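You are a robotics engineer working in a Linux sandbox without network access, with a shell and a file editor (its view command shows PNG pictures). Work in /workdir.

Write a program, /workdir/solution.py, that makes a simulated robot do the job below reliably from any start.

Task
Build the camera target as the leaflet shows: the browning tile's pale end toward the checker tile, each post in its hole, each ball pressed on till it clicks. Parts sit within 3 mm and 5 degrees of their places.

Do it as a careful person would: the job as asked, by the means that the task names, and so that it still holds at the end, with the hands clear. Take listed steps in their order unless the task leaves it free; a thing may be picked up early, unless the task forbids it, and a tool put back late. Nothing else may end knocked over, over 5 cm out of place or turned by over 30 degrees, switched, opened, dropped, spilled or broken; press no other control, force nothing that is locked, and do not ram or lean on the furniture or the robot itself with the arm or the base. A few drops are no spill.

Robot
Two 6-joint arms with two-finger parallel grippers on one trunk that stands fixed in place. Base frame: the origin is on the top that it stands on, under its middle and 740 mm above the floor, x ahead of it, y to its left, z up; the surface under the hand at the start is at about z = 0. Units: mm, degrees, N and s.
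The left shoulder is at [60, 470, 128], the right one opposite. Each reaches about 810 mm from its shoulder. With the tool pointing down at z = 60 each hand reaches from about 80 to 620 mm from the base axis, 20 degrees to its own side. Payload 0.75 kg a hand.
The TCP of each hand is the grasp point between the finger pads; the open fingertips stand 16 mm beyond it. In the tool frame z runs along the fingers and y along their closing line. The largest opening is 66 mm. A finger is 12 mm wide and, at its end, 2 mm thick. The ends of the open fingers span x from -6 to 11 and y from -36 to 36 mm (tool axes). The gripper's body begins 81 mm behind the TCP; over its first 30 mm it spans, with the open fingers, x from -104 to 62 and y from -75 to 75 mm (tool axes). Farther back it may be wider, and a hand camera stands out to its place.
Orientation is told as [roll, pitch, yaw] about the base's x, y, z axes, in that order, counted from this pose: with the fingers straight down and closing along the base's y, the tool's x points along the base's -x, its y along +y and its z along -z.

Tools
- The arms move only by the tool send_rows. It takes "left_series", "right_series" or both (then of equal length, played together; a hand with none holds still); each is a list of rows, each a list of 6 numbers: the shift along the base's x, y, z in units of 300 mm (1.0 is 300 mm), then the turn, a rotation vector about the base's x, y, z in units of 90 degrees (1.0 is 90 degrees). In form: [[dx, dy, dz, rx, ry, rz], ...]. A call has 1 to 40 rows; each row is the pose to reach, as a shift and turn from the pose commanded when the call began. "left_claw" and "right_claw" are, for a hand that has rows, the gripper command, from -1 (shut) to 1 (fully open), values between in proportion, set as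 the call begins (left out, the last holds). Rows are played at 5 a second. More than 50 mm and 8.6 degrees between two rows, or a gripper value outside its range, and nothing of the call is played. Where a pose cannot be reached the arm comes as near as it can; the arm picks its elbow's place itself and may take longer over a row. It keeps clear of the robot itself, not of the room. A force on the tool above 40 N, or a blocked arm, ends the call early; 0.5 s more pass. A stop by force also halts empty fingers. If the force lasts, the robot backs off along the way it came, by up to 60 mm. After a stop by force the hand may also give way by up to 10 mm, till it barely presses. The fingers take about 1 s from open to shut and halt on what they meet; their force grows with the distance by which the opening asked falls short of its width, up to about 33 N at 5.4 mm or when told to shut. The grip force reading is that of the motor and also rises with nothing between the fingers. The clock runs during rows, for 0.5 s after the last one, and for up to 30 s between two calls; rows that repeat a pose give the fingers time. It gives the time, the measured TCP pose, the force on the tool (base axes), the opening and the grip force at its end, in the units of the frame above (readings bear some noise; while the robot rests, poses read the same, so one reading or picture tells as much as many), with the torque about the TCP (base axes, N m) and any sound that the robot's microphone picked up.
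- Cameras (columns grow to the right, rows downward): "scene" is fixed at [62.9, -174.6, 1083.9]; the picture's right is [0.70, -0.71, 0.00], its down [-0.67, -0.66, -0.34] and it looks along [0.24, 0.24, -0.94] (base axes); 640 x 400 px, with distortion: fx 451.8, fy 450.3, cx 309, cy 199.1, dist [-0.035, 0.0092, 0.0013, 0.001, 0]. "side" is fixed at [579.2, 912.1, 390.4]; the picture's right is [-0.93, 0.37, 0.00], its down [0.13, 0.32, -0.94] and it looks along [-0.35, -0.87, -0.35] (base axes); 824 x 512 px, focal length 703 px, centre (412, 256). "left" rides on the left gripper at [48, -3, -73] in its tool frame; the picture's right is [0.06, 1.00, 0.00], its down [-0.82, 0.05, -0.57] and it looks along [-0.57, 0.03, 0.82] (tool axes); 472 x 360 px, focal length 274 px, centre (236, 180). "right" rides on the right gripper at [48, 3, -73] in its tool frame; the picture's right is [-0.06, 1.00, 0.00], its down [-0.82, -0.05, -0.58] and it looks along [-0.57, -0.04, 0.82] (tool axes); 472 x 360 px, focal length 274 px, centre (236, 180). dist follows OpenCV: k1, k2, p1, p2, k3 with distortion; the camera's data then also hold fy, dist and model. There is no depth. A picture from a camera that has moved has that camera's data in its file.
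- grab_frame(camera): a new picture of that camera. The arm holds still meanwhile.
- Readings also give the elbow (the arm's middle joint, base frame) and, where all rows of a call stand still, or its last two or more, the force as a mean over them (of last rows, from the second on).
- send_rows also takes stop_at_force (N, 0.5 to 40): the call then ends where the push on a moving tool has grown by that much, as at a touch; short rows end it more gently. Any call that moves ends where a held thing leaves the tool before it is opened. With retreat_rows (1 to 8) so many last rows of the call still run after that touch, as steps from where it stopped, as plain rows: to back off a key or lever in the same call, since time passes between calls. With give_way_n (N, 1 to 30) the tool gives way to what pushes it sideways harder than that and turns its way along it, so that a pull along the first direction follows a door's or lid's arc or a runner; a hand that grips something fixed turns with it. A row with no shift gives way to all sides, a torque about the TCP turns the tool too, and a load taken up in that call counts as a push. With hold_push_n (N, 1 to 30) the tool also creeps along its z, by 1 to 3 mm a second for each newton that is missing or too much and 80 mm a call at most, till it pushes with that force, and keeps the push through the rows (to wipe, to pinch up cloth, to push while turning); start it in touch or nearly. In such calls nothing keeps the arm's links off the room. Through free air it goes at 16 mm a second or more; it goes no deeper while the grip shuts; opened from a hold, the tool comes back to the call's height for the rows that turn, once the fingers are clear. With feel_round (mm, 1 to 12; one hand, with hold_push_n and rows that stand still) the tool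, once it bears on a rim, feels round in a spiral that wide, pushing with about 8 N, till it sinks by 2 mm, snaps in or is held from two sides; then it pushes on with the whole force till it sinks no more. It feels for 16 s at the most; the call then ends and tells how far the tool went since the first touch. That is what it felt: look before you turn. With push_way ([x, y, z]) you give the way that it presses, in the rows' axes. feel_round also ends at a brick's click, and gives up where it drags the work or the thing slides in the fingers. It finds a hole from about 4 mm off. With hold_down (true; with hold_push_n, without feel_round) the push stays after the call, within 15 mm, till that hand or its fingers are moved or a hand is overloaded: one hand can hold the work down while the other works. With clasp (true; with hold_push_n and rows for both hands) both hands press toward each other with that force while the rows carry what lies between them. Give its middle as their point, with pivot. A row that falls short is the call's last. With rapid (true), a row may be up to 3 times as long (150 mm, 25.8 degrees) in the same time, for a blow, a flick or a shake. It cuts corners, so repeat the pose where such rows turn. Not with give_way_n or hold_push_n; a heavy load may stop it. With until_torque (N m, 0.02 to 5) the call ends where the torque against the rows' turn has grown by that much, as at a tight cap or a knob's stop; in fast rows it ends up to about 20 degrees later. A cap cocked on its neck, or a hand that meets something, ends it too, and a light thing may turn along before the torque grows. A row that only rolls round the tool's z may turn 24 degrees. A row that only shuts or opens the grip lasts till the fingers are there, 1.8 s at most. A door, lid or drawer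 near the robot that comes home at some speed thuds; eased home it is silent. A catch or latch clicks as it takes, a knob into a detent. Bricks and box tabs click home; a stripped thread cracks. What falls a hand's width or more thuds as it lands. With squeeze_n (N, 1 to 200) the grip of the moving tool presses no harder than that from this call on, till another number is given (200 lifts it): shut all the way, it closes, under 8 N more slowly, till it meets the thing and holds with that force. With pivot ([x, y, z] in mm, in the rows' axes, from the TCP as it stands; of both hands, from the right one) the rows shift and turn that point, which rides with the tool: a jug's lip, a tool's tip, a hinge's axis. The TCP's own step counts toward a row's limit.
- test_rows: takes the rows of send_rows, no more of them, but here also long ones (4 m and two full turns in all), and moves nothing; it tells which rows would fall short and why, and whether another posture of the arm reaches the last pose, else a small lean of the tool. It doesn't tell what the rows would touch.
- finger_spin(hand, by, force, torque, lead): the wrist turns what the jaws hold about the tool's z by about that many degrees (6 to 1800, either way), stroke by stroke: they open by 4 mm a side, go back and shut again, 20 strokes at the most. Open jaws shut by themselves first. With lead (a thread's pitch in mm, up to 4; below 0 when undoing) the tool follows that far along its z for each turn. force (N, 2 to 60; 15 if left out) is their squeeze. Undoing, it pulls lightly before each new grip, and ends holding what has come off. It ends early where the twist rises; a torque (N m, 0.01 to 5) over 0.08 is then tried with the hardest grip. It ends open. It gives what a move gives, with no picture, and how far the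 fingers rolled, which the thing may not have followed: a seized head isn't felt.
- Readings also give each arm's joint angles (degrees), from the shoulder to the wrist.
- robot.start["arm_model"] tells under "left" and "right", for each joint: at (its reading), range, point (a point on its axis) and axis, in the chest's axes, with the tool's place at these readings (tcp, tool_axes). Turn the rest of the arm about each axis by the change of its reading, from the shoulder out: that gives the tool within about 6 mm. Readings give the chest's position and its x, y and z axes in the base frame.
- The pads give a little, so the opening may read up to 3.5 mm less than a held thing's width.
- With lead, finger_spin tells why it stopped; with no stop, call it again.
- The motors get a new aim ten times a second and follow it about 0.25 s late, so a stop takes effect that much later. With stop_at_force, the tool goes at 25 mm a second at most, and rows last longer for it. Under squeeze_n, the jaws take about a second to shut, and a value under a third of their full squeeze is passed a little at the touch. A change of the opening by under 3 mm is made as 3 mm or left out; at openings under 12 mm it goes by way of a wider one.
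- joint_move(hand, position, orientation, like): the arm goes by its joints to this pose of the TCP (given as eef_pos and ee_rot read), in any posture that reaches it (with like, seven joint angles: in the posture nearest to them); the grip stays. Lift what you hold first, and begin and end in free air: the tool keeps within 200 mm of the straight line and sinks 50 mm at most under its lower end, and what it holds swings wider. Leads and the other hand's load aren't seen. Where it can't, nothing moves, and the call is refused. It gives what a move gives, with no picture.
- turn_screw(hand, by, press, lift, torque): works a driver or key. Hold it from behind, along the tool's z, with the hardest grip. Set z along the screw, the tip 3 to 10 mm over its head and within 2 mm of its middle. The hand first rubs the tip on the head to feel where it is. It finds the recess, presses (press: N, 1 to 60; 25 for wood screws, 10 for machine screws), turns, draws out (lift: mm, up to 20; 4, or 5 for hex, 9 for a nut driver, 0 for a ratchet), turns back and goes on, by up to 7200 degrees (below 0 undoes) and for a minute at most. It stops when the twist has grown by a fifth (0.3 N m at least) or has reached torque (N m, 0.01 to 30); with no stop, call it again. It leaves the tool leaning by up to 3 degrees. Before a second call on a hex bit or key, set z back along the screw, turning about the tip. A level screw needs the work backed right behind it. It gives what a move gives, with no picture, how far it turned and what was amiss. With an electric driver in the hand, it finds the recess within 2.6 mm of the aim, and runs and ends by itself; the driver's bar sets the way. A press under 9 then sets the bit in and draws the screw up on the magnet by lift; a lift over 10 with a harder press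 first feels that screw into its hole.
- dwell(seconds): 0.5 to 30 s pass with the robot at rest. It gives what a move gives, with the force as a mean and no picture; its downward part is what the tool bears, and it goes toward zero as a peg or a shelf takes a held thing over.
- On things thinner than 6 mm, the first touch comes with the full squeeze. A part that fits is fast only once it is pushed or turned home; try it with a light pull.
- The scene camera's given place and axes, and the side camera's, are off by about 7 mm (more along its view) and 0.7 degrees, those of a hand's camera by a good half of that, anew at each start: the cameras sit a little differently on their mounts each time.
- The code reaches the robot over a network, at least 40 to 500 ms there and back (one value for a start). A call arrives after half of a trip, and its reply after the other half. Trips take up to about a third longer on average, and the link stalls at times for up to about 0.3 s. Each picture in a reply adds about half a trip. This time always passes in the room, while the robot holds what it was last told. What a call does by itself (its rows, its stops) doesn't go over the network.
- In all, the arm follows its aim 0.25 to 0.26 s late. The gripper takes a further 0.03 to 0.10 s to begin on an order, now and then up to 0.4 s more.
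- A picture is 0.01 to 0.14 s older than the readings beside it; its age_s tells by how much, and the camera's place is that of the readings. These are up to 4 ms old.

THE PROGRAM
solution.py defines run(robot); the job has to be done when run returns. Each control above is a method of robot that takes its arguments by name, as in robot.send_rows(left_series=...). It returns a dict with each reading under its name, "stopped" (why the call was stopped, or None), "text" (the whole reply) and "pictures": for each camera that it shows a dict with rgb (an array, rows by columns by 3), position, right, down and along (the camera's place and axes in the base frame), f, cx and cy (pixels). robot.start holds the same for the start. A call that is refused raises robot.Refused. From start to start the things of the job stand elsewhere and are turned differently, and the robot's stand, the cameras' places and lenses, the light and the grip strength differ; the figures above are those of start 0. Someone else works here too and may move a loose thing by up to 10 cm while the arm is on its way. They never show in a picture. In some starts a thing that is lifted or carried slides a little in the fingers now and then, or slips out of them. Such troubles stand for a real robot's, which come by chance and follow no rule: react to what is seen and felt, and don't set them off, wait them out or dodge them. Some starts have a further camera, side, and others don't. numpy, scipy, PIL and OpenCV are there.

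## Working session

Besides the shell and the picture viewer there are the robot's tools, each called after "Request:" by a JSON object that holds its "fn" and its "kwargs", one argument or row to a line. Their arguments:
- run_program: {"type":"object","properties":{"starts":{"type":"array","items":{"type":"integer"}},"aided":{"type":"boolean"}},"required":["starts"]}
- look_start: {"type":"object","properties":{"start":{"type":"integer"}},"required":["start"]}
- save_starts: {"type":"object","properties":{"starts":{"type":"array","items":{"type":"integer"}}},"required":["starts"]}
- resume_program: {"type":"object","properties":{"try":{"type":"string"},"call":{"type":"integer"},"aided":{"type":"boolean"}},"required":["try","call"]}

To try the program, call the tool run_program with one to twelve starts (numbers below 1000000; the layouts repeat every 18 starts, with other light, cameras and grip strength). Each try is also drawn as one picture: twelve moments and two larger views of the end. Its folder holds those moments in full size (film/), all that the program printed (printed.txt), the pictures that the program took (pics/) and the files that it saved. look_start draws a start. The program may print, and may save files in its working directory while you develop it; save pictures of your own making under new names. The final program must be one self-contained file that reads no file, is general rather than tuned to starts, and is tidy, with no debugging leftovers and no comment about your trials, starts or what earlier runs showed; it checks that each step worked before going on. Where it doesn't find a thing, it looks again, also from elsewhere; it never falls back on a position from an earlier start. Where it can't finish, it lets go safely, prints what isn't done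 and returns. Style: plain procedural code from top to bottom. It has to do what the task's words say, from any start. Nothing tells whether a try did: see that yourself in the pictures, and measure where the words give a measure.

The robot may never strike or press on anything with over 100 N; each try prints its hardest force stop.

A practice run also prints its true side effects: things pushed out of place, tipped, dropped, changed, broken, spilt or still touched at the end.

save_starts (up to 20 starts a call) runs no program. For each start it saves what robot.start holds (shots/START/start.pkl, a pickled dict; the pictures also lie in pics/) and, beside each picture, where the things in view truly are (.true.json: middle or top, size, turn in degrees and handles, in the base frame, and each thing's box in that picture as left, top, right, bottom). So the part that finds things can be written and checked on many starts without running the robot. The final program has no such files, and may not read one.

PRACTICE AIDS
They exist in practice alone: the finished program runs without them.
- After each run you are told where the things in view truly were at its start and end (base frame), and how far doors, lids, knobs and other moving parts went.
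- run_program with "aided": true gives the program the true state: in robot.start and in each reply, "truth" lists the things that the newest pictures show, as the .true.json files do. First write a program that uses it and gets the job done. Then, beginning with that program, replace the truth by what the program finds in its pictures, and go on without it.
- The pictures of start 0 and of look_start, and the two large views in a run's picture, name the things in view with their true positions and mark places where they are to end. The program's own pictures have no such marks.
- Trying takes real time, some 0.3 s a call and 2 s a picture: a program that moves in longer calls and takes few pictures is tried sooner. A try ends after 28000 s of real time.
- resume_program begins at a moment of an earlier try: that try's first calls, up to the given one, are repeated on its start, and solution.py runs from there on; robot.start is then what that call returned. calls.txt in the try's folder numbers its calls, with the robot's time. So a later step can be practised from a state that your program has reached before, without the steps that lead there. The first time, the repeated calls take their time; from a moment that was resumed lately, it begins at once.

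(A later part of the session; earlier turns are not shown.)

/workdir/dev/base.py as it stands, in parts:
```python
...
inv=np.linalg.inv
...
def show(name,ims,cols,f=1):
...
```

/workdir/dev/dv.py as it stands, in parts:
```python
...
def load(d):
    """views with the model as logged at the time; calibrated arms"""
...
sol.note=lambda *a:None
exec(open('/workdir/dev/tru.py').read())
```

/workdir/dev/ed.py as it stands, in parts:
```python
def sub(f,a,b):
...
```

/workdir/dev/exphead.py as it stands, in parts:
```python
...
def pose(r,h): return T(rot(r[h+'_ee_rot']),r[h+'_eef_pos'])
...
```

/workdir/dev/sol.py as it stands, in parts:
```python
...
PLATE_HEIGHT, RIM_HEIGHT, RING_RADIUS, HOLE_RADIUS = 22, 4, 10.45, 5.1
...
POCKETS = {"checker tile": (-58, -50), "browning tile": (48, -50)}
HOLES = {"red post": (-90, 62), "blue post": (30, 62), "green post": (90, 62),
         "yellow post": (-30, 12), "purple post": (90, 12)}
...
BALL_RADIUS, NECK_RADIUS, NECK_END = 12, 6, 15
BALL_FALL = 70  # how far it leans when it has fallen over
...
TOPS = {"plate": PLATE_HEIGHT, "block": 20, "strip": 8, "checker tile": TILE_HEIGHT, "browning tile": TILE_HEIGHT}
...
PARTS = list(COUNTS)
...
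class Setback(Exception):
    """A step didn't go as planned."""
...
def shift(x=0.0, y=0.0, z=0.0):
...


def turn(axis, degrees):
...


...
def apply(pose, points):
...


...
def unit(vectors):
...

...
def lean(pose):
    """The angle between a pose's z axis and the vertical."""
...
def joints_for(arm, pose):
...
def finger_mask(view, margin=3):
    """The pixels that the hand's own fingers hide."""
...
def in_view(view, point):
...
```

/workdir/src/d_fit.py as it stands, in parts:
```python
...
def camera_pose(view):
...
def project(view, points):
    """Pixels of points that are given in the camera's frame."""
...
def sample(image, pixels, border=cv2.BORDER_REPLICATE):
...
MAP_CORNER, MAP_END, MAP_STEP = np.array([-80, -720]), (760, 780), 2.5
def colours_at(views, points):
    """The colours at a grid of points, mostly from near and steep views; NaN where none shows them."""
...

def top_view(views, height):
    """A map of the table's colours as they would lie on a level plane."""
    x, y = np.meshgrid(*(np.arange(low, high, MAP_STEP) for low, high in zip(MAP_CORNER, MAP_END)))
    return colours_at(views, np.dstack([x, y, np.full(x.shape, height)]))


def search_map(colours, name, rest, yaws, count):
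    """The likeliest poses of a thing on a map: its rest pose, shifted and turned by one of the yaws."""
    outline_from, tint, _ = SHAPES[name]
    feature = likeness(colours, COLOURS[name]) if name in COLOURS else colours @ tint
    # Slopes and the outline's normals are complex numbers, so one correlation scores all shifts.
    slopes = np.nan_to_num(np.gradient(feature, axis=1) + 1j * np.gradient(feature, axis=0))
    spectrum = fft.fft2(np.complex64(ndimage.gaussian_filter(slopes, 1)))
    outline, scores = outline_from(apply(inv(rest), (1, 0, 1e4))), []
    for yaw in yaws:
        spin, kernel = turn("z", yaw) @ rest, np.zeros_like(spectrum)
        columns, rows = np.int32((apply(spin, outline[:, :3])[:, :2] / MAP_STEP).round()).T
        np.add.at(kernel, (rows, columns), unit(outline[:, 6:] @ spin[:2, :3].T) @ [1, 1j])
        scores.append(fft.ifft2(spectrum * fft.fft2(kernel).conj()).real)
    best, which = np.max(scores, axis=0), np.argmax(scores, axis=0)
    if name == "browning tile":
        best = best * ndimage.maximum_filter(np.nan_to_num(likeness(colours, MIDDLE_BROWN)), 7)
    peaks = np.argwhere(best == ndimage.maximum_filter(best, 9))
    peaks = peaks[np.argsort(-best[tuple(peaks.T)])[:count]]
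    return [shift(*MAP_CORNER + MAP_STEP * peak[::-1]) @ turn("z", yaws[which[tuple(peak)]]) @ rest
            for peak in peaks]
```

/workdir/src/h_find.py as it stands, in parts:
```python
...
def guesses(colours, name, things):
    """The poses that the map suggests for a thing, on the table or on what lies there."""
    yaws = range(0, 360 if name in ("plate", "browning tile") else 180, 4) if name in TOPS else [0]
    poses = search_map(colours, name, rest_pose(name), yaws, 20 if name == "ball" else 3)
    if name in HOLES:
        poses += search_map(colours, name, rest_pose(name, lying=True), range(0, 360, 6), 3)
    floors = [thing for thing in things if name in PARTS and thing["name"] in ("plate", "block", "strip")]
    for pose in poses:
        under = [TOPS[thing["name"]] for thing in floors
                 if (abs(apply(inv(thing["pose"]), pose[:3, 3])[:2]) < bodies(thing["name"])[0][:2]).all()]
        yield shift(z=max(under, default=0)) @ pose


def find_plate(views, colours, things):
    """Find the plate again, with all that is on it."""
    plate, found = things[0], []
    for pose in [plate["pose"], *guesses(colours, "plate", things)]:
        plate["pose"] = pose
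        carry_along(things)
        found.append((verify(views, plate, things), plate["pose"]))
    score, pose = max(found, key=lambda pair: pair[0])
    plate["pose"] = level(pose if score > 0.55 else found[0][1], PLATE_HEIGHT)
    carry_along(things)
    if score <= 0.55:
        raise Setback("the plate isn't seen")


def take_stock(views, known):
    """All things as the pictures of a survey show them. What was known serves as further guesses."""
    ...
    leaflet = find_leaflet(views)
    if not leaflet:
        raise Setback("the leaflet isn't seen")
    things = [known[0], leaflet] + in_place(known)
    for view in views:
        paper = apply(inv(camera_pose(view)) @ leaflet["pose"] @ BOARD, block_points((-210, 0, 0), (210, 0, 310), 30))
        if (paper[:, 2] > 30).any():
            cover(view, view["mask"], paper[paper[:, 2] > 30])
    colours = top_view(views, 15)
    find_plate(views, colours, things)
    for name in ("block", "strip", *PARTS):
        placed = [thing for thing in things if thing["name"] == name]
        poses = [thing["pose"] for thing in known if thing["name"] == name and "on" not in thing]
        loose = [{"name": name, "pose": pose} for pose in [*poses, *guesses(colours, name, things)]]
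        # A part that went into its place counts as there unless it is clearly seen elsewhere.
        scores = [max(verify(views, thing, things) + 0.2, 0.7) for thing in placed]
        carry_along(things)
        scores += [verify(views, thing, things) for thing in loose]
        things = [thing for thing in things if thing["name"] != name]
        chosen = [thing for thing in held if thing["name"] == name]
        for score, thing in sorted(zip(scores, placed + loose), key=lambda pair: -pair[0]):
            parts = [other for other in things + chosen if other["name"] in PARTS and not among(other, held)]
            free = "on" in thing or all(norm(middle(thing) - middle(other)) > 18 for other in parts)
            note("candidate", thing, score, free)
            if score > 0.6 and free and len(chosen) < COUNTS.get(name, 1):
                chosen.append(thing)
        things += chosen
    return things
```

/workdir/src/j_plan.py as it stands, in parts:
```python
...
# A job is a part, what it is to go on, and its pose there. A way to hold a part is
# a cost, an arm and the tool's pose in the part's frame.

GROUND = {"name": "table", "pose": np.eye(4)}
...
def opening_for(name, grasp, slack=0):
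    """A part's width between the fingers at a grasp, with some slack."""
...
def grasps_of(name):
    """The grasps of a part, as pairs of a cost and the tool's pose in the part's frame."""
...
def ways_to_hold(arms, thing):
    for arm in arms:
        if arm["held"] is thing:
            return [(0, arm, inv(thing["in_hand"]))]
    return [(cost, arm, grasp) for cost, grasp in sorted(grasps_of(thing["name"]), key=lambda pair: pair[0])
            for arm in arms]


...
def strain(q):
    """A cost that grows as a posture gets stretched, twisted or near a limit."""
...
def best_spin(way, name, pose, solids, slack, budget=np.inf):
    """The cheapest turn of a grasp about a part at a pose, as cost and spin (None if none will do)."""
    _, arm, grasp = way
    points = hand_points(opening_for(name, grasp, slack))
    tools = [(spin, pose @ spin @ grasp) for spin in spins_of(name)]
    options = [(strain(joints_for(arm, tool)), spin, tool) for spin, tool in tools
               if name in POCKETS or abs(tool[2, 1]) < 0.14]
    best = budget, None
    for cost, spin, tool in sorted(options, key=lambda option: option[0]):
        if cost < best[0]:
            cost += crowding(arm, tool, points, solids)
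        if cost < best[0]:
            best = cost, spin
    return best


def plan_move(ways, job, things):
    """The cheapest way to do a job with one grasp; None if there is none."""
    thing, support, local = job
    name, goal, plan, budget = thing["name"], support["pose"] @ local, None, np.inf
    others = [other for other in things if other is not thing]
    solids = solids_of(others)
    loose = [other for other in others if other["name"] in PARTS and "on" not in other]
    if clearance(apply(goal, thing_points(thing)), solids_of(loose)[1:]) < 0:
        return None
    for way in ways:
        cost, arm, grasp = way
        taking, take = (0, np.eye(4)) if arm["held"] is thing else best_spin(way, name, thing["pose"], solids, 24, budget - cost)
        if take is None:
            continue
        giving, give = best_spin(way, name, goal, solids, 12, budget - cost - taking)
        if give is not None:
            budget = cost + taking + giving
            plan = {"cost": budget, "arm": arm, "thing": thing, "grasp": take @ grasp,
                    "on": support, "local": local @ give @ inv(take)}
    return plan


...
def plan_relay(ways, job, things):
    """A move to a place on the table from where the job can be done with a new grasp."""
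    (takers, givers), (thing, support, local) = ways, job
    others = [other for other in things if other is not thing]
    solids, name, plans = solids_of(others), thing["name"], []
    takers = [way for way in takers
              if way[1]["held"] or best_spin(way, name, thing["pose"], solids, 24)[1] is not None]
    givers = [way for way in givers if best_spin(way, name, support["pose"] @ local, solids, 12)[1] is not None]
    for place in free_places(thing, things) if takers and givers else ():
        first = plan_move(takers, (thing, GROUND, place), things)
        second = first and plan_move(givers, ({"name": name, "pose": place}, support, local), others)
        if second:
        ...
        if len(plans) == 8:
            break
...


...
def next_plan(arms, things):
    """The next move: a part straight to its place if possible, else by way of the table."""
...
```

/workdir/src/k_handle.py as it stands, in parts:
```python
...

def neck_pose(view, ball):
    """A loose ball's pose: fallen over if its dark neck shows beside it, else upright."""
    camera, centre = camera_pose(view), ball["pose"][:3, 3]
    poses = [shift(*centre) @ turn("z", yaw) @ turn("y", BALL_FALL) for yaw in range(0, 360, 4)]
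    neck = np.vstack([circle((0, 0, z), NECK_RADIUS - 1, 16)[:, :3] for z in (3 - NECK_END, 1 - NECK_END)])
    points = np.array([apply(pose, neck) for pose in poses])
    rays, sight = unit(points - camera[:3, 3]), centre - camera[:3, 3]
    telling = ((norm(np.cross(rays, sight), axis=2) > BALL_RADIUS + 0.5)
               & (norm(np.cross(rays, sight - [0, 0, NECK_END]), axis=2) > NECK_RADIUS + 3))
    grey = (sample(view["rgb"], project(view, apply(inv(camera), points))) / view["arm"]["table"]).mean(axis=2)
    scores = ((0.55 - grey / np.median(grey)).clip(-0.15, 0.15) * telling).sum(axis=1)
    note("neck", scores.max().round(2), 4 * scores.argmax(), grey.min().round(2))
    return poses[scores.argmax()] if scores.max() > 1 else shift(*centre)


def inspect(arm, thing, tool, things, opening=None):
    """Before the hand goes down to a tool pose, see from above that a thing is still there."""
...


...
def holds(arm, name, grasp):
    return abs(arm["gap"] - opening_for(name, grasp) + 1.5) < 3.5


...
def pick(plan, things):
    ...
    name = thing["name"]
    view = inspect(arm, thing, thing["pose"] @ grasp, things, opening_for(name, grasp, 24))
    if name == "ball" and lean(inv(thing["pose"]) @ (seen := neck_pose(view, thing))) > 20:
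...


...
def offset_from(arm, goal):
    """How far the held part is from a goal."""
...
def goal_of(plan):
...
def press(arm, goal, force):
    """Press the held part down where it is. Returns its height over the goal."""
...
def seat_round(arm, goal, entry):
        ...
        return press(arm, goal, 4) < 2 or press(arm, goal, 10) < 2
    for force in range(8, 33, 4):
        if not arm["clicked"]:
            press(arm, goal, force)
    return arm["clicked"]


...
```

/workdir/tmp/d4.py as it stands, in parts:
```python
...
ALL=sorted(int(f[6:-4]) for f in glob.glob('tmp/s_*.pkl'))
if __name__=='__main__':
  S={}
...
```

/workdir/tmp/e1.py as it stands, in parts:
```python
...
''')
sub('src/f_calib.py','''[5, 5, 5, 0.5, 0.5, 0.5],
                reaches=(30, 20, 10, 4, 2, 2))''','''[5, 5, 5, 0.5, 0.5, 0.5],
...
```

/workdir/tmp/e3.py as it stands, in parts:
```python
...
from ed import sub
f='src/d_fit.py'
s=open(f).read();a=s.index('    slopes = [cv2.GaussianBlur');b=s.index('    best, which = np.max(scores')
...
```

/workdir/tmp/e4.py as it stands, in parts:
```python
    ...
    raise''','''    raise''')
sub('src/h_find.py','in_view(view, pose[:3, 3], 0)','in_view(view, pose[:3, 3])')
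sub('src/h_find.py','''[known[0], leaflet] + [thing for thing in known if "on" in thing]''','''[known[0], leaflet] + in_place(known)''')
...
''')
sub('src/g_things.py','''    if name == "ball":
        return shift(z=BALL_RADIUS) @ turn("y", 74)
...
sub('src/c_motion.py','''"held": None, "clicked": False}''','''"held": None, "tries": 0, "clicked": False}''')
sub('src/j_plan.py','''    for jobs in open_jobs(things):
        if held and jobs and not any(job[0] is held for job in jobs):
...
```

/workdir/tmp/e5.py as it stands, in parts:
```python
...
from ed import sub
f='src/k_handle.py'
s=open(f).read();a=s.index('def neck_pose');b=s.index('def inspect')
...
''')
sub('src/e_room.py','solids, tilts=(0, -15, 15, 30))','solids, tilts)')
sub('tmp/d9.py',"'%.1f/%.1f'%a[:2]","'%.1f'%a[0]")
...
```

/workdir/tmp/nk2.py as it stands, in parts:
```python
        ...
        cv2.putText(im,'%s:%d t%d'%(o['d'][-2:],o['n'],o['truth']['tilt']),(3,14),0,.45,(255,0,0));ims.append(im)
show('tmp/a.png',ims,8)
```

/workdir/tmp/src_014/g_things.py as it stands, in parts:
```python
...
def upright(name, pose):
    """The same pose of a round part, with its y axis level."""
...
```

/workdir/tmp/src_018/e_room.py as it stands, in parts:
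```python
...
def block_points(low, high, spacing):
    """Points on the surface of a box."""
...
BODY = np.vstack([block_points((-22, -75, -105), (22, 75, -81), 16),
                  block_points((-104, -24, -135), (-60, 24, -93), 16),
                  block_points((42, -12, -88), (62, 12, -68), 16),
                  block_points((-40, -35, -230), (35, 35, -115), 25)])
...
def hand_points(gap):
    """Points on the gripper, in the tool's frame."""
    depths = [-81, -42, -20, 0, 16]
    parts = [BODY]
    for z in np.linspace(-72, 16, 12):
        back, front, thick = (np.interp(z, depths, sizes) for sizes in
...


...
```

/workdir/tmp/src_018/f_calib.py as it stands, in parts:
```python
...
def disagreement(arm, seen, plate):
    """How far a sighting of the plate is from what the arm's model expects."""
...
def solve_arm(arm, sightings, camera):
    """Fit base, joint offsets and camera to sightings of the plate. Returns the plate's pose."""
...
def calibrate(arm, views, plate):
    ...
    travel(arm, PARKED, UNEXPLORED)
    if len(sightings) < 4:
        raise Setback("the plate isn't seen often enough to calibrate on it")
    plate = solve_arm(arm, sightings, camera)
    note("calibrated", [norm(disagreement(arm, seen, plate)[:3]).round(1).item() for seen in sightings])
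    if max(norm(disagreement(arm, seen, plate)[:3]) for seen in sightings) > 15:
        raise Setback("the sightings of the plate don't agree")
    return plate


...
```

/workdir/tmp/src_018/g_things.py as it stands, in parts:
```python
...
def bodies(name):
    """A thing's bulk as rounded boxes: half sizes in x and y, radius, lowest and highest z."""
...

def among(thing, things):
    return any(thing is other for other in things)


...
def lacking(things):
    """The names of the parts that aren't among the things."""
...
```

```bash
cd /workdir; python - <<'E'
import sys;sys.path.insert(0,'dev')
from ed import sub
def swap(f,start,end,new):
    s=open('/workdir/'+f).read();a=s.index(start);b=s.index(end,a);open('/workdir/'+f,'w').write(s[:a]+new+s[b:])
K='src/k_handle.py'
swap(K,'def neck_pose(','def inspect(','''def neck_pose(view, ball):
    """A loose ball's pose: fallen over if its neck shows as a dark lobe beside it, else upright."""
    camera, centre = camera_pose(view), ball["pose"][:3, 3]
    sight = unit(centre - camera[:3, 3])
    poses = [shift(*centre) @ turn("z", yaw) @ turn("y", BALL_FALL) for yaw in range(0, 360, 5)]
    ways = unit(np.cross(sight, np.cross(sight, [pose[:3, 2] for pose in poses])))
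    rings = project(view, apply(inv(camera), [centre + (BALL_RADIUS + out) * ways for out in (1.5, 7)]))
    lobe, beyond = ndimage.uniform_filter1d(sample(view["rgb"], rings).mean(axis=2), 5, mode="wrap")
    contrast = np.min([beyond, np.roll(lobe, 10), np.roll(lobe, -10)], axis=0) / (lobe + 1)
    contrast[ways[:, 2] < -0.4] = 0  # there a slanted view shows an upright ball's neck
    note("neck", contrast.max().round(2), 5 * contrast.argmax())
    return poses[contrast.argmax()] if contrast.max() > 1.55 else shift(*centre)


''')
sub(K,'''    return abs(arm["gap"] - opening_for(name, grasp) + 1.5) < 3.5''','''    return -5 < arm["gap"] - opening_for(name, grasp) < 4''')
sub(K,'''    for force in range(8, 33, 4):
        if not arm["clicked"]:
            press(arm, goal, force)
    return arm["clicked"]''','''    for force in range(8, 33, 4):
        off = offset_from(arm, goal)
        if not arm["clicked"] and abs(off[2] - 1) < 2.8 and norm(off[:2]) < 5:
            press(arm, goal, force)
    return arm["clicked"]''')
sub(K,'things, opening_for(name, grasp, 24))','things, plan["opening"])')
# jaw space
sub('src/e_room.py','''    """Points on the gripper, in the tool's frame."""''','''    """Points on the gripper and in the depth of its jaws, in the tool's frame."""''')
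sub('src/e_room.py','''    parts = [BODY]
''','''    parts = [BODY, block_points((-8, -gap / 4, -70), (14, gap / 4, -10), 14)]
''')
# plate-aware map
swap('src/d_fit.py','def top_view(','def search_map(','''def top_view(views, height, plate=None):
    """A map of the colours as they would lie at a height over the table, or over the plate where that is."""
    x, y = np.meshgrid(*(np.arange(low, high, MAP_STEP) for low, high in zip(MAP_CORNER, MAP_END)))
    points = np.dstack([x, y, np.full(x.shape, height)])
    if plate:
        points[covers(plate, points), 2] += PLATE_HEIGHT
    return colours_at(views, points)


''')
sub('src/g_things.py','''def among(''','''def covers(thing, points):
    """Whether points lie over or under a thing that is a box."""
    return (abs(apply(inv(thing["pose"]), points)[..., :2]) < bodies(thing["name"])[0][:2]).all(axis=-1)


def among(''')
sub('src/h_find.py','''        under = [TOPS[thing["name"]] for thing in floors
                 if (abs(apply(inv(thing["pose"]), pose[:3, 3])[:2]) < bodies(thing["name"])[0][:2]).all()]
''','''        under = [TOPS[thing["name"]] for thing in floors if covers(thing, pose[:3, 3])]
''')
sub('src/h_find.py','''    colours = top_view(views, 15)
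    find_plate(views, colours, things)
''','''    find_plate(views, things)
    colours = top_view(views, 15, things[0])
''')
sub('src/h_find.py','''def find_plate(views, colours, things):''','''def find_plate(views, things):''')
sub('src/h_find.py','''*guesses(colours, "plate", things)]''','''*guesses(top_view(views, PLATE_HEIGHT), "plate", things)]''')
# calibration outliers
sub('src/f_calib.py','''    if len(sightings) < 4:
        raise Setback("the plate isn't seen often enough to calibrate on it")
    plate = solve_arm(arm, sightings, camera)
    note("calibrated", [norm(disagreement(arm, seen, plate)[:3]).round(1).item() for seen in sightings])
    if max(norm(disagreement(arm, seen, plate)[:3]) for seen in sightings) > 15:
        raise Setback("the sightings of the plate don't agree")
    return plate
''','''    while len(sightings) >= 4:
        plate = solve_arm(arm, sightings, camera)
        misses = [norm(disagreement(arm, seen, plate)[:3]) for seen in sightings]
        note("calibrated", np.round(misses, 1))
        if max(misses) < 8:
            return plate
        del sightings[np.argmax(misses)]
    raise Setback("too few sightings of the plate agree to calibrate on it")
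''')
# narrow grasps
P='src/j_plan.py'
sub(P,'''# a cost, an arm and the tool's pose in the part's frame.''','''# a cost, an arm, the tool's pose in the part's frame and the open fingers' slack.''')
sub(P,'''            return [(0, arm, inv(thing["in_hand"]))]
    return [(cost, arm, grasp) for cost, grasp in sorted(grasps_of(thing["name"]), key=lambda pair: pair[0])
            for arm in arms]''','''            return [(0, arm, inv(thing["in_hand"]), 0)]
    grasps = sorted(grasps_of(thing["name"]), key=lambda pair: pair[0])
    return [(cost + extra, arm, grasp, slack)
            for extra, slack in ((0, 24), (15, 10)) for cost, grasp in grasps for arm in arms]''')
sub(P,'''    _, arm, grasp = way
''','''    arm, grasp = way[1:3]
''')
sub(P,'''    options = [(strain(joints_for(arm, tool)), spin, tool) for spin, tool in tools
               if name in POCKETS or abs(tool[2, 1]) < 0.14]''','''    options = [(strain(joints_for(arm, tool)) + 40 * max(abs(tool[2, 1]) - 0.14, 0), spin, tool)
               for spin, tool in tools if abs(tool[2, 1]) < 0.4]''')
sub(P,'''        cost, arm, grasp = way
        taking, take = (0, np.eye(4)) if arm["held"] is thing else best_spin(way, name, thing["pose"], solids, 24, budget - cost)
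''','''        cost, arm, grasp, slack = way
        taking, take = 0, np.eye(4)
        if arm["held"] is not thing:
            taking, take = best_spin(way, name, thing["pose"], solids, slack, budget - cost)
''')
sub(P,'''"thing": thing, "grasp": take @ grasp,
''','''"thing": thing, "grasp": take @ grasp,
                    "opening": opening_for(name, grasp, slack),
''')
sub(P,'''best_spin(way, name, thing["pose"], solids, 24)[1] is not None]''','''best_spin(way, name, thing["pose"], solids, way[3])[1] is not None]''')
E
dev/mk.sh
cat > tmp/d10.py <<'E'
"""replay take_stock (and the planner) on logged surveys: d10.py RUN_START:N ..."""
import sys;sys.path.insert(0,'dev')
from dv import *
C={}
def replay(a,verbose=True):
    d,n=a.split(':');n=int(n);d='runs/'+d.replace('_','_start')
    if d not in C: C.clear();C[d]=load(d)
    L,arms,V=C[d];st=next(e for e in L if e['k']=='stock' and e['n']>=n)
    views=[dict(v,held=None) for v in V if v['n']<=st['n']][-20:]
    plate=dict(name='plate',pose=st['things'][0]['pose']);known=[plate]
    for t in st['things']:
        if t['on']:
            on=plate if t['name']!='ball' else min((k for k in known if k['name'] in HOLES),key=lambda k:norm(k['pose'][:2,3]-t['pose'][:2,3]))
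            known.append(dict(name=t['name'],pose=t['pose'],on=on,local=inv(on['pose'])@t['pose']))
    def note(k,*x):
        if k=='verify': x[0]['dbg']=[round(float(f['match']),2) for f in x[1]]
        if k=='candidate' and x[1]>.55 and 'on' not in x[0] and x[0]['name'] in PARTS and x[2] and verbose: print('   ',x[0]['name'],x[0]['pose'][:3,3].round(),round(lean(x[0]['pose'])),'%.2f'%x[1],x[0].get('dbg'))
    sol.note=note;things=take_stock(views,known);print(a,'lacking',lacking(things))
    return list(arms.values()),things
if __name__=='__main__':
  for a in sys.argv[1:]:
    arms,things=replay(a);t=time.time();s=''
    for k in range(3):
        p=next_plan(arms,things)
        if not p: s+=' none';break
        th=p['thing'];th['pose']=goal_of(p);s+=f" {th['name']}->{p['on']['name']}[{p['arm']['hand'][0]}{180-lean(p['grasp']):.0f} {p['cost']:.0f} o{p['opening']}]"
        if p['on'] is not GROUND: th.update(on=p['on'],local=p['local'])
    print('  plan',s,'%.0fs'%(time.time()-t),flush=True)
E
(python tmp/d10.py 019_76:710 019_76:866 019_76:924 019_76:1282 019_87:596 019_87:727 > tmp/o1.txt 2>&1 & python tmp/d10.py 019_93:231 019_93:322 019_93:1515 019_74:448 019_74:1190 019_91:1265 > tmp/o2.txt 2>&1; wait); cat tmp/o1.txt tmp/o2.txt
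```

```text
    ball [ 217. -492.   15.] 0 0.83 [0.81, 0.74, 0.85, 0.67]
    ball [420.  70.  36.] 0 0.64 [0.79]
    ball [-31. 605.  19.] 0 0.60 [0.7]
    ball [381. 674.  13.] 0 0.59 [0.49, 0.68, 0.46]
    ball [-34. 622.  11.] 0 0.59 [0.68]
    ball [-52. 628.  12.] 0 0.56 [0.61]
019_76:710 lacking []
  plan  ball->blue post[r15 5 o48] ball->red post[l0 6 o48] none 1s
    ball [-31. 606.  19.] 0 0.62 [0.75]
    ball [-33. 624.  11.] 0 0.62 [0.74]
    ball [420.  70.  37.] 0 0.59 [0.68]
    ball [508. 673.  12.] 0 0.58 [0.5, 0.27, 0.43, 0.66]
019_76:866 lacking []
  plan  ball->red post[l15 4 o48] none 1s
    ball [421.  70.  35.] 0 0.85 [0.88, 0.83]
    ball [373. 681.  11.] 0 0.61 [0.56, 0.67, 0.27]
    ball [-44. 624.  11.] 0 0.60 [0.71]
    ball [-40. 608.  18.] 0 0.60 [0.7]
019_76:924 lacking []
  plan  ball->red post[l0 6 o48] none 1s
    ball [420.  71.  35.] 0 0.86 [0.9, 0.82]
019_76:1282 lacking []
  plan  ball->red post[l0 7 o48] none 1s
    ball [ 376. -149.   14.] 0 0.90 [0.71, 0.85, 0.86, 0.94]
    ball [ 380. -248.   14.] 0 0.87 [0.89, 0.85, 0.8, 0.85]
    ball [346.  94.  34.] 0 0.84 [0.86, 0.77, 0.81, 0.71]
    ball [ 80. -95.  15.] 0 0.82 [0.84, 0.67, 0.78, 0.8]
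    ball [ 320. -392.   14.] 0 0.79 [0.75, 0.7, 0.68, 0.82]
019_87:596 lacking []
  plan  ball->purple post[l45 14 o48] ball->yellow post[r15 5 o48] ball->green post[l15 7 o48] 2s
    ball [305.  79.  35.] 0 0.97 [0.94, 1.0]
    ball [346.  94.  34.] 0 0.81 [0.82, 0.39, 0.79, 0.67]
    ball [ 319. -391.   15.] 0 0.77 [0.69, 0.75, 0.76, 0.78]
019_87:727 lacking []
  plan  ball->green post[l0 5 o48] ball->blue post[l15 7 o48] ball->red post[r0 3 o48] 2s
    red post [409. 270.  15.] 95 0.96 [0.96, 0.95, 0.59, 0.77]
    blue post [513. 275.  11.] 0 1.00 [0.98, 0.98, 1.0, 1.0]
    blue post [508. 277.  16.] 93 0.74 [0.56, 0.36, 0.32, 0.93]
    blue post [534. 141.  12.] 1 0.57 [0.54, 0.58, 0.41, 0.56]
    green post [442. 332.  12.] 0 0.99 [0.87, 0.99, 0.99, 0.97]
    green post [440. 330.  20.] 96 0.60 [0.28, 0.27, 0.24, 0.7]
    yellow post [203. -24.  13.] 0 0.98 [0.97, 0.97, 0.94, 0.98]
    purple post [534. 141.  12.] 0 0.99 [0.99, 0.98, 0.97, 0.98]
    ball [165.  51.  14.] 0 0.89 [0.75, 0.75, 0.89, 0.9]
    ball [ 365. -374.   15.] 0 0.77 [0.78, 0.71, 0.75, 0.77]
    ball [ 363. -236.   15.] 0 0.77 [0.75, 0.79, 0.71]
    ball [ 299. -494.   15.] 0 0.77 [0.72, 0.79, 0.66, 0.74]
    ball [506.  23.  13.] 0 0.73 [0.67, 0.75, 0.72, 0.67]
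019_93:231 lacking ['browning tile']
  plan  purple post->plate[l30 4 o40] yellow post->plate[l15 2 o40] green post->plate[l30 6 o40] 4s
    red post [409. 269.  14.] 95 0.98 [0.98, 0.98, 0.94, 0.94]
    red post [421. 164.  10.] 89 0.57 [0.58, 0.56, 0.35, 0.57]
    blue post [513. 275.  11.] 0 1.00 [0.98, 0.99, 1.0, 1.0]
    blue post [509. 277.  16.] 92 0.75 [0.53, 0.3, 0.31, 0.96]
    green post [442. 332.  13.] 0 0.99 [0.88, 0.99, 0.98]
    yellow post [491. -48.  15.] 102 0.81 [0.81, 0.81, 0.76, 0.79]
    yellow post [294. -50.  34.] 1 0.59 [0.63, 0.55, 0.53, 0.4]
    ball [165.  50.  14.] 0 0.86 [0.68, 0.83, 0.82, 0.89]
    ball [ 365. -377.   14.] 0 0.83 [0.74, 0.78, 0.8, 0.86]
    ball [ 362. -237.   12.] 0 0.79 [0.8, 0.75, 0.78, 0.68]
    ball [506.  23.  13.] 0 0.75 [0.69, 0.71, 0.74, 0.76]
    ball [ 298. -493.   14.] 0 0.75 [0.68, 0.76, 0.69, 0.74]
019_93:322 lacking ['browning tile']
  plan  green post->plate[l30 6 o40] blue post->plate[l15 4 o40] red post->plate[l75 9 o40] 3s
    yellow post [490. -49.  16.] 102 0.80 [0.77, 0.74, 0.7, 0.83]
    ball [399. 138.  15.] 0 0.73 [0.7, 0.76, 0.52, 0.55]
    ball [377. 678.  13.] 0 0.56 [0.56, 0.29, 0.56]
019_93:1515 lacking []
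  plan  none 4s
    green post [238. 291.  15.] 98 0.91 [0.92, 0.83, 0.9, 0.6]
    green post [252. 275.  15.] 4 0.59 [0.28, 0.68, 0.24, 0.24]
    ball [ 347. -104.   38.] 0 0.95 [0.89, 1.0, 0.7, 0.85]
    ball [161.  -5.  15.] 0 0.89 [0.83, 0.74, 0.84, 0.93]
    ball [ 375. -235.   14.] 0 0.84 [0.81, 0.82, 0.85, 0.81]
    ball [ 327. -329.   14.] 0 0.83 [0.77, 0.83, 0.83, 0.83]
    ball [ 401. -321.   15.] 0 0.80 [0.8, 0.79, 0.77]
    ball [396. 635.   9.] 0 0.58 [0.57, 0.59, 0.55]
    ball [376. 635.  15.] 0 0.56 [0.61, 0.26, 0.32]
019_74:448 lacking []
  plan  ball->purple post[r0 3 o48] ball->yellow post[r0 3 o48] ball->blue post[r0 2 o48] 27s
    green post [238. 291.  14.] 97 0.91 [0.93, 0.89, 0.86, 0.53]
    ball [247.  -7.  14.] 0 0.66 [0.47, 0.7, 0.44, 0.62]
    ball [405. 633.  14.] 0 0.57 [0.57, 0.49, 0.56, 0.4]
019_74:1190 lacking []
  plan  none 6s
    ball [573.  72.  13.] 0 0.69 [0.69, 0.69, 0.65]
019_91:1265 lacking []
  plan  none 2s
```

```bash
cd /workdir; cat > tmp/d11.py <<'E'
import sys;sys.path.insert(0,'dev');sys.path.insert(0,'tmp')
from d10 import *
ims=[]
for a,pt in (('019_93:231',(296,-40,38)),('019_91:1265',(573,72,13)),('019_76:866',(-31,606,15)),('019_74:1190',(247,-7,14)),('019_74:1190',(245,270,14)),('019_76:924',(373,681,14))):
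    d,n=a.split(':');n=int(n);L,arms,V=load('runs/'+d.replace('_','_start'));st=next(e for e in L if e['k']=='stock' and e['n']>=n)
    views=[dict(v,held=None) for v in V if v['n']<=st['n']][-20:]
    for v in views: v['mask']=finger_mask(v)
    m=np.nan_to_num(top_view(views,15,dict(name='plate',pose=st['things'][0]['pose'])))
    c=((np.array(pt[:2])-MAP_CORNER)/MAP_STEP).astype(int);m=np.pad(m,((40,40),(40,40),(0,0)))[c[1]:c[1]+80,c[0]:c[0]+80]
    ims.append(cv2.resize(np.uint8((m*190).clip(0,255)),(240,240),interpolation=cv2.INTER_CUBIC))
    vs=[v for v in sorted(views,key=lambda v:norm(camera_pose(v)[:3,3]-pt)) if in_view(v,pt)][:5]
    for k in range(5):
        if k>=len(vs): ims.append(np.zeros((240,240,3),np.uint8));continue
        v=vs[k];p=project(v,apply(inv(camera_pose(v)),pt));g=np.linspace(-60,60,240);x,y=np.meshgrid(g+p[0],g+p[1])
        ims.append(np.uint8(cv2.remap(v['rgb'],np.float32(x),np.float32(y),cv2.INTER_CUBIC).clip(0,255)))
show('tmp/a.png',ims,6)
E
python tmp/d11.py
```

```text
(no output)
```

View /workdir/tmp/a.png

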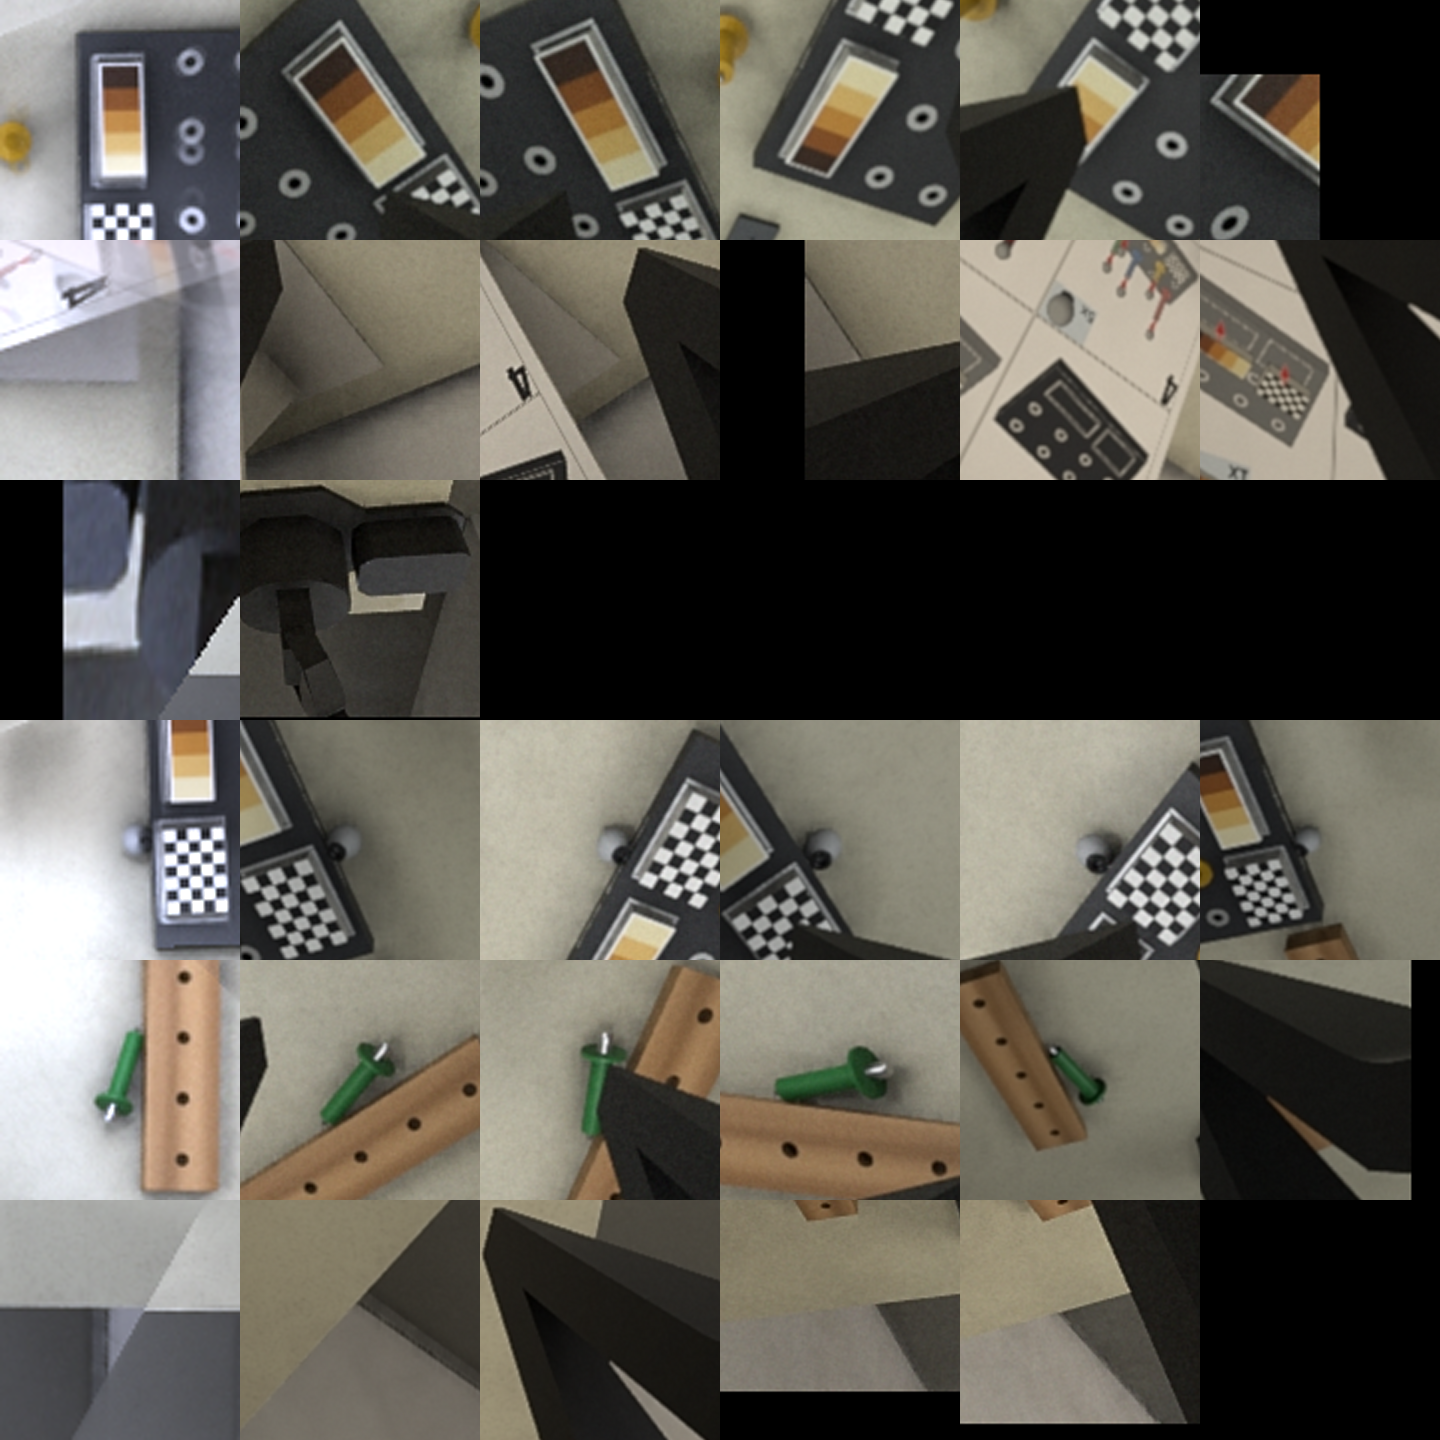

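```bash
cd /workdir; ls; wc -l src/*.py; cat dev/mk.sh; cat dev/log.py dev/x6.py dev/x7.py
```

```text
dev
pics
runs
shots
solution.py
src
start0
tmp
   58 src/a_head.py
   94 src/b_math.py
   99 src/c_motion.py
  328 src/d_fit.py
  128 src/e_room.py
  128 src/f_calib.py
   84 src/g_things.py
  134 src/h_find.py
  195 src/j_plan.py
  243 src/k_handle.py
   70 src/m_main.py
 1561 total
#!/bin/bash
# usage: mk.sh [footer]  -> solution.py ; always refreshes dev/sol.py
cd /workdir; cat src/[a-z]_*.py > dev/sol.py
if [ -n "$1" ]; then cat dev/sol.py "$@" > solution.py; fi


import pickle, time, traceback
LOG = []
class Spy:
    def __init__(s, r): s.r = r; s.start = r.start; s.Refused = r.Refused; s.n = 0; s.clock = 0; s.truth = r.start.get('truth')
    def __getattr__(s, k):
        def call(**kw):
            out = getattr(s.r, k)(**kw); s.n += 1
            if out.get('clock') is not None: s.clock = out['clock']
            if out.get('truth'): s.truth = out['truth']
            LOG.append(dict(k=k, n=s.n, kw=kw, r=out))
            if out.get('stopped'): print('STOP', s.n, out['stopped'][:110])
            if out.get('heard') not in (None,'','snap'): print('HEARD', s.n, out['heard'])
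            return out
        return call
_follow = follow
def follow(arm, path, *a, **k):
    q0 = arm['q'].copy(); r = _follow(arm, path, *a, **k)
    LOG.append(dict(k='follow', hand=arm['hand'], q0=q0, path=np.array(path), q=arm['q'].copy(), aim=arm['aim'].copy(), trim=arm['trim'].copy()))
    return r
_look = look
def look(arm):
    v = _look(arm); LOG[-1].update(gap=arm['gap'], q=v['q'], model={k: arm[k] for k in ('base', 'offsets', 'camera', 'table')}, hand=arm['hand'], held=arm['held'] and dict(arm['held'])); v['n'] = LOG[-1]['n']
    return v
def wrap(job):
    def run(robot):
        np.set_printoptions(precision=1, suppress=True, linewidth=200)
        spy = Spy(robot); LOG.append(dict(k='start', r=robot.start)); t = time.process_time()
        try: job(spy)
        except Exception: traceback.print_exc()
        print('cpu %.0f' % (time.process_time() - t))
        pickle.dump(LOG, open('log.pkl', 'wb'))
    return run

NOTES=open('notes.txt','w')
def say(*a): print(robot_.n,*a,file=NOTES,flush=True)
def note(k,*a):
    if k in('refit','held'):
        t,r=a;say('  ',k,t['name'][:5],'m%.2f s%.2f'%(r['match'],r['seen']),difference(t['pose'],r['pose']));LOG.append(dict(k='fit',n=robot_.n,what=k,name=t['name'],prior=t['pose'].copy(),res=r))
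    elif k=='gap': say('   gap',a[0]['gap'])
    elif k=='plan':
        p=a[0];say('PLAN',p['thing']['name'],p['thing']['pose'][:3,3],'->',p['on']['name'],p['arm']['hand'],180-lean(p['grasp']).round(),'cost %.1f'%p['cost'],robot_.clock)
    elif k=='verify': a[0]['dbg']=[round(float(f['match']),2) for f in a[1]]
    elif k=='candidate':
        if a[1]>.55: say('   cand',a[0]['name'],a[0]['pose'][:3,3],round(lean(a[0]['pose'])),'on'*('on' in a[0]),'%.2f'%a[1],a[2],a[0].get('dbg'))
    elif k=='stock':
        say('STOCK','lacking',lacking(a[0]),'placed',len(in_place(a[0])));LOG.append(dict(k='stock',n=robot_.n,things=[dict(name=t['name'],pose=t['pose'].copy(),on='on' in t) for t in a[0]]))
        if lacking(a[0]): print('lacking',robot_.n,lacking(a[0]))
    elif k=='SETBACK': say(k,*a);print('  at',robot_.n)
    else: say('  ',k,*a)
_run=run
def job(robot):
    global robot_;robot_=robot
    _run(robot)
run=wrap(job)

# fault injection: drop parts on purpose (development only)
_send=send
FAULT=dict(rng=None,picks=0,plan={},left=None)
_pick=pick
def pick(plan,things):
    F=FAULT
    if F['rng'] is None:
        F['rng']=np.random.default_rng(int(abs(robot_.start['left_eef_pos'][0])*1000+np.asarray(robot_.start['pictures']['left']['rgb']).sum())%2**31)
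        r=F['rng'];F['plan']={'tile':[int(r.integers(2))],'post':[int(r.integers(5))],'ball':[int(r.integers(2)),3+int(r.integers(2))]};F['n']={'tile':0,'post':0,'ball':0}
    kind=plan['thing']['name'].split()[-1]
    F['left']=int(F['rng'].choice([2,3,5,7,9,12,16,22,28])) if F['n'][kind] in F['plan'][kind] else None
    _pick(plan,things)
    if plan['arm']['held']: F['n'][kind]+=1
def send(arm,aims,opening=None):
    F=FAULT
    if arm['held'] and F['left'] is not None and opening is None:
        if len(aims)>F['left']:
            k=F['left'];F['left']=None;name=arm['held']['name'];kind=name.split()[-1]
            F['plan'][kind]=[n for n in F['plan'][kind] if n>F['n'][kind]]
            if k: _send(arm,aims[:k])
            _send(arm,[arm['aim']]*3,min(arm['gap']+8,66));_send(arm,[arm['aim']]*5,0)
            say('DROP',name,hand_pose(arm)[:3,3]);print('DROP',robot_.n,name,hand_pose(arm)[:3,3])
            raise Setback('injected drop')
        F['left']-=len(aims)
    return _send(arm,aims,opening)
```

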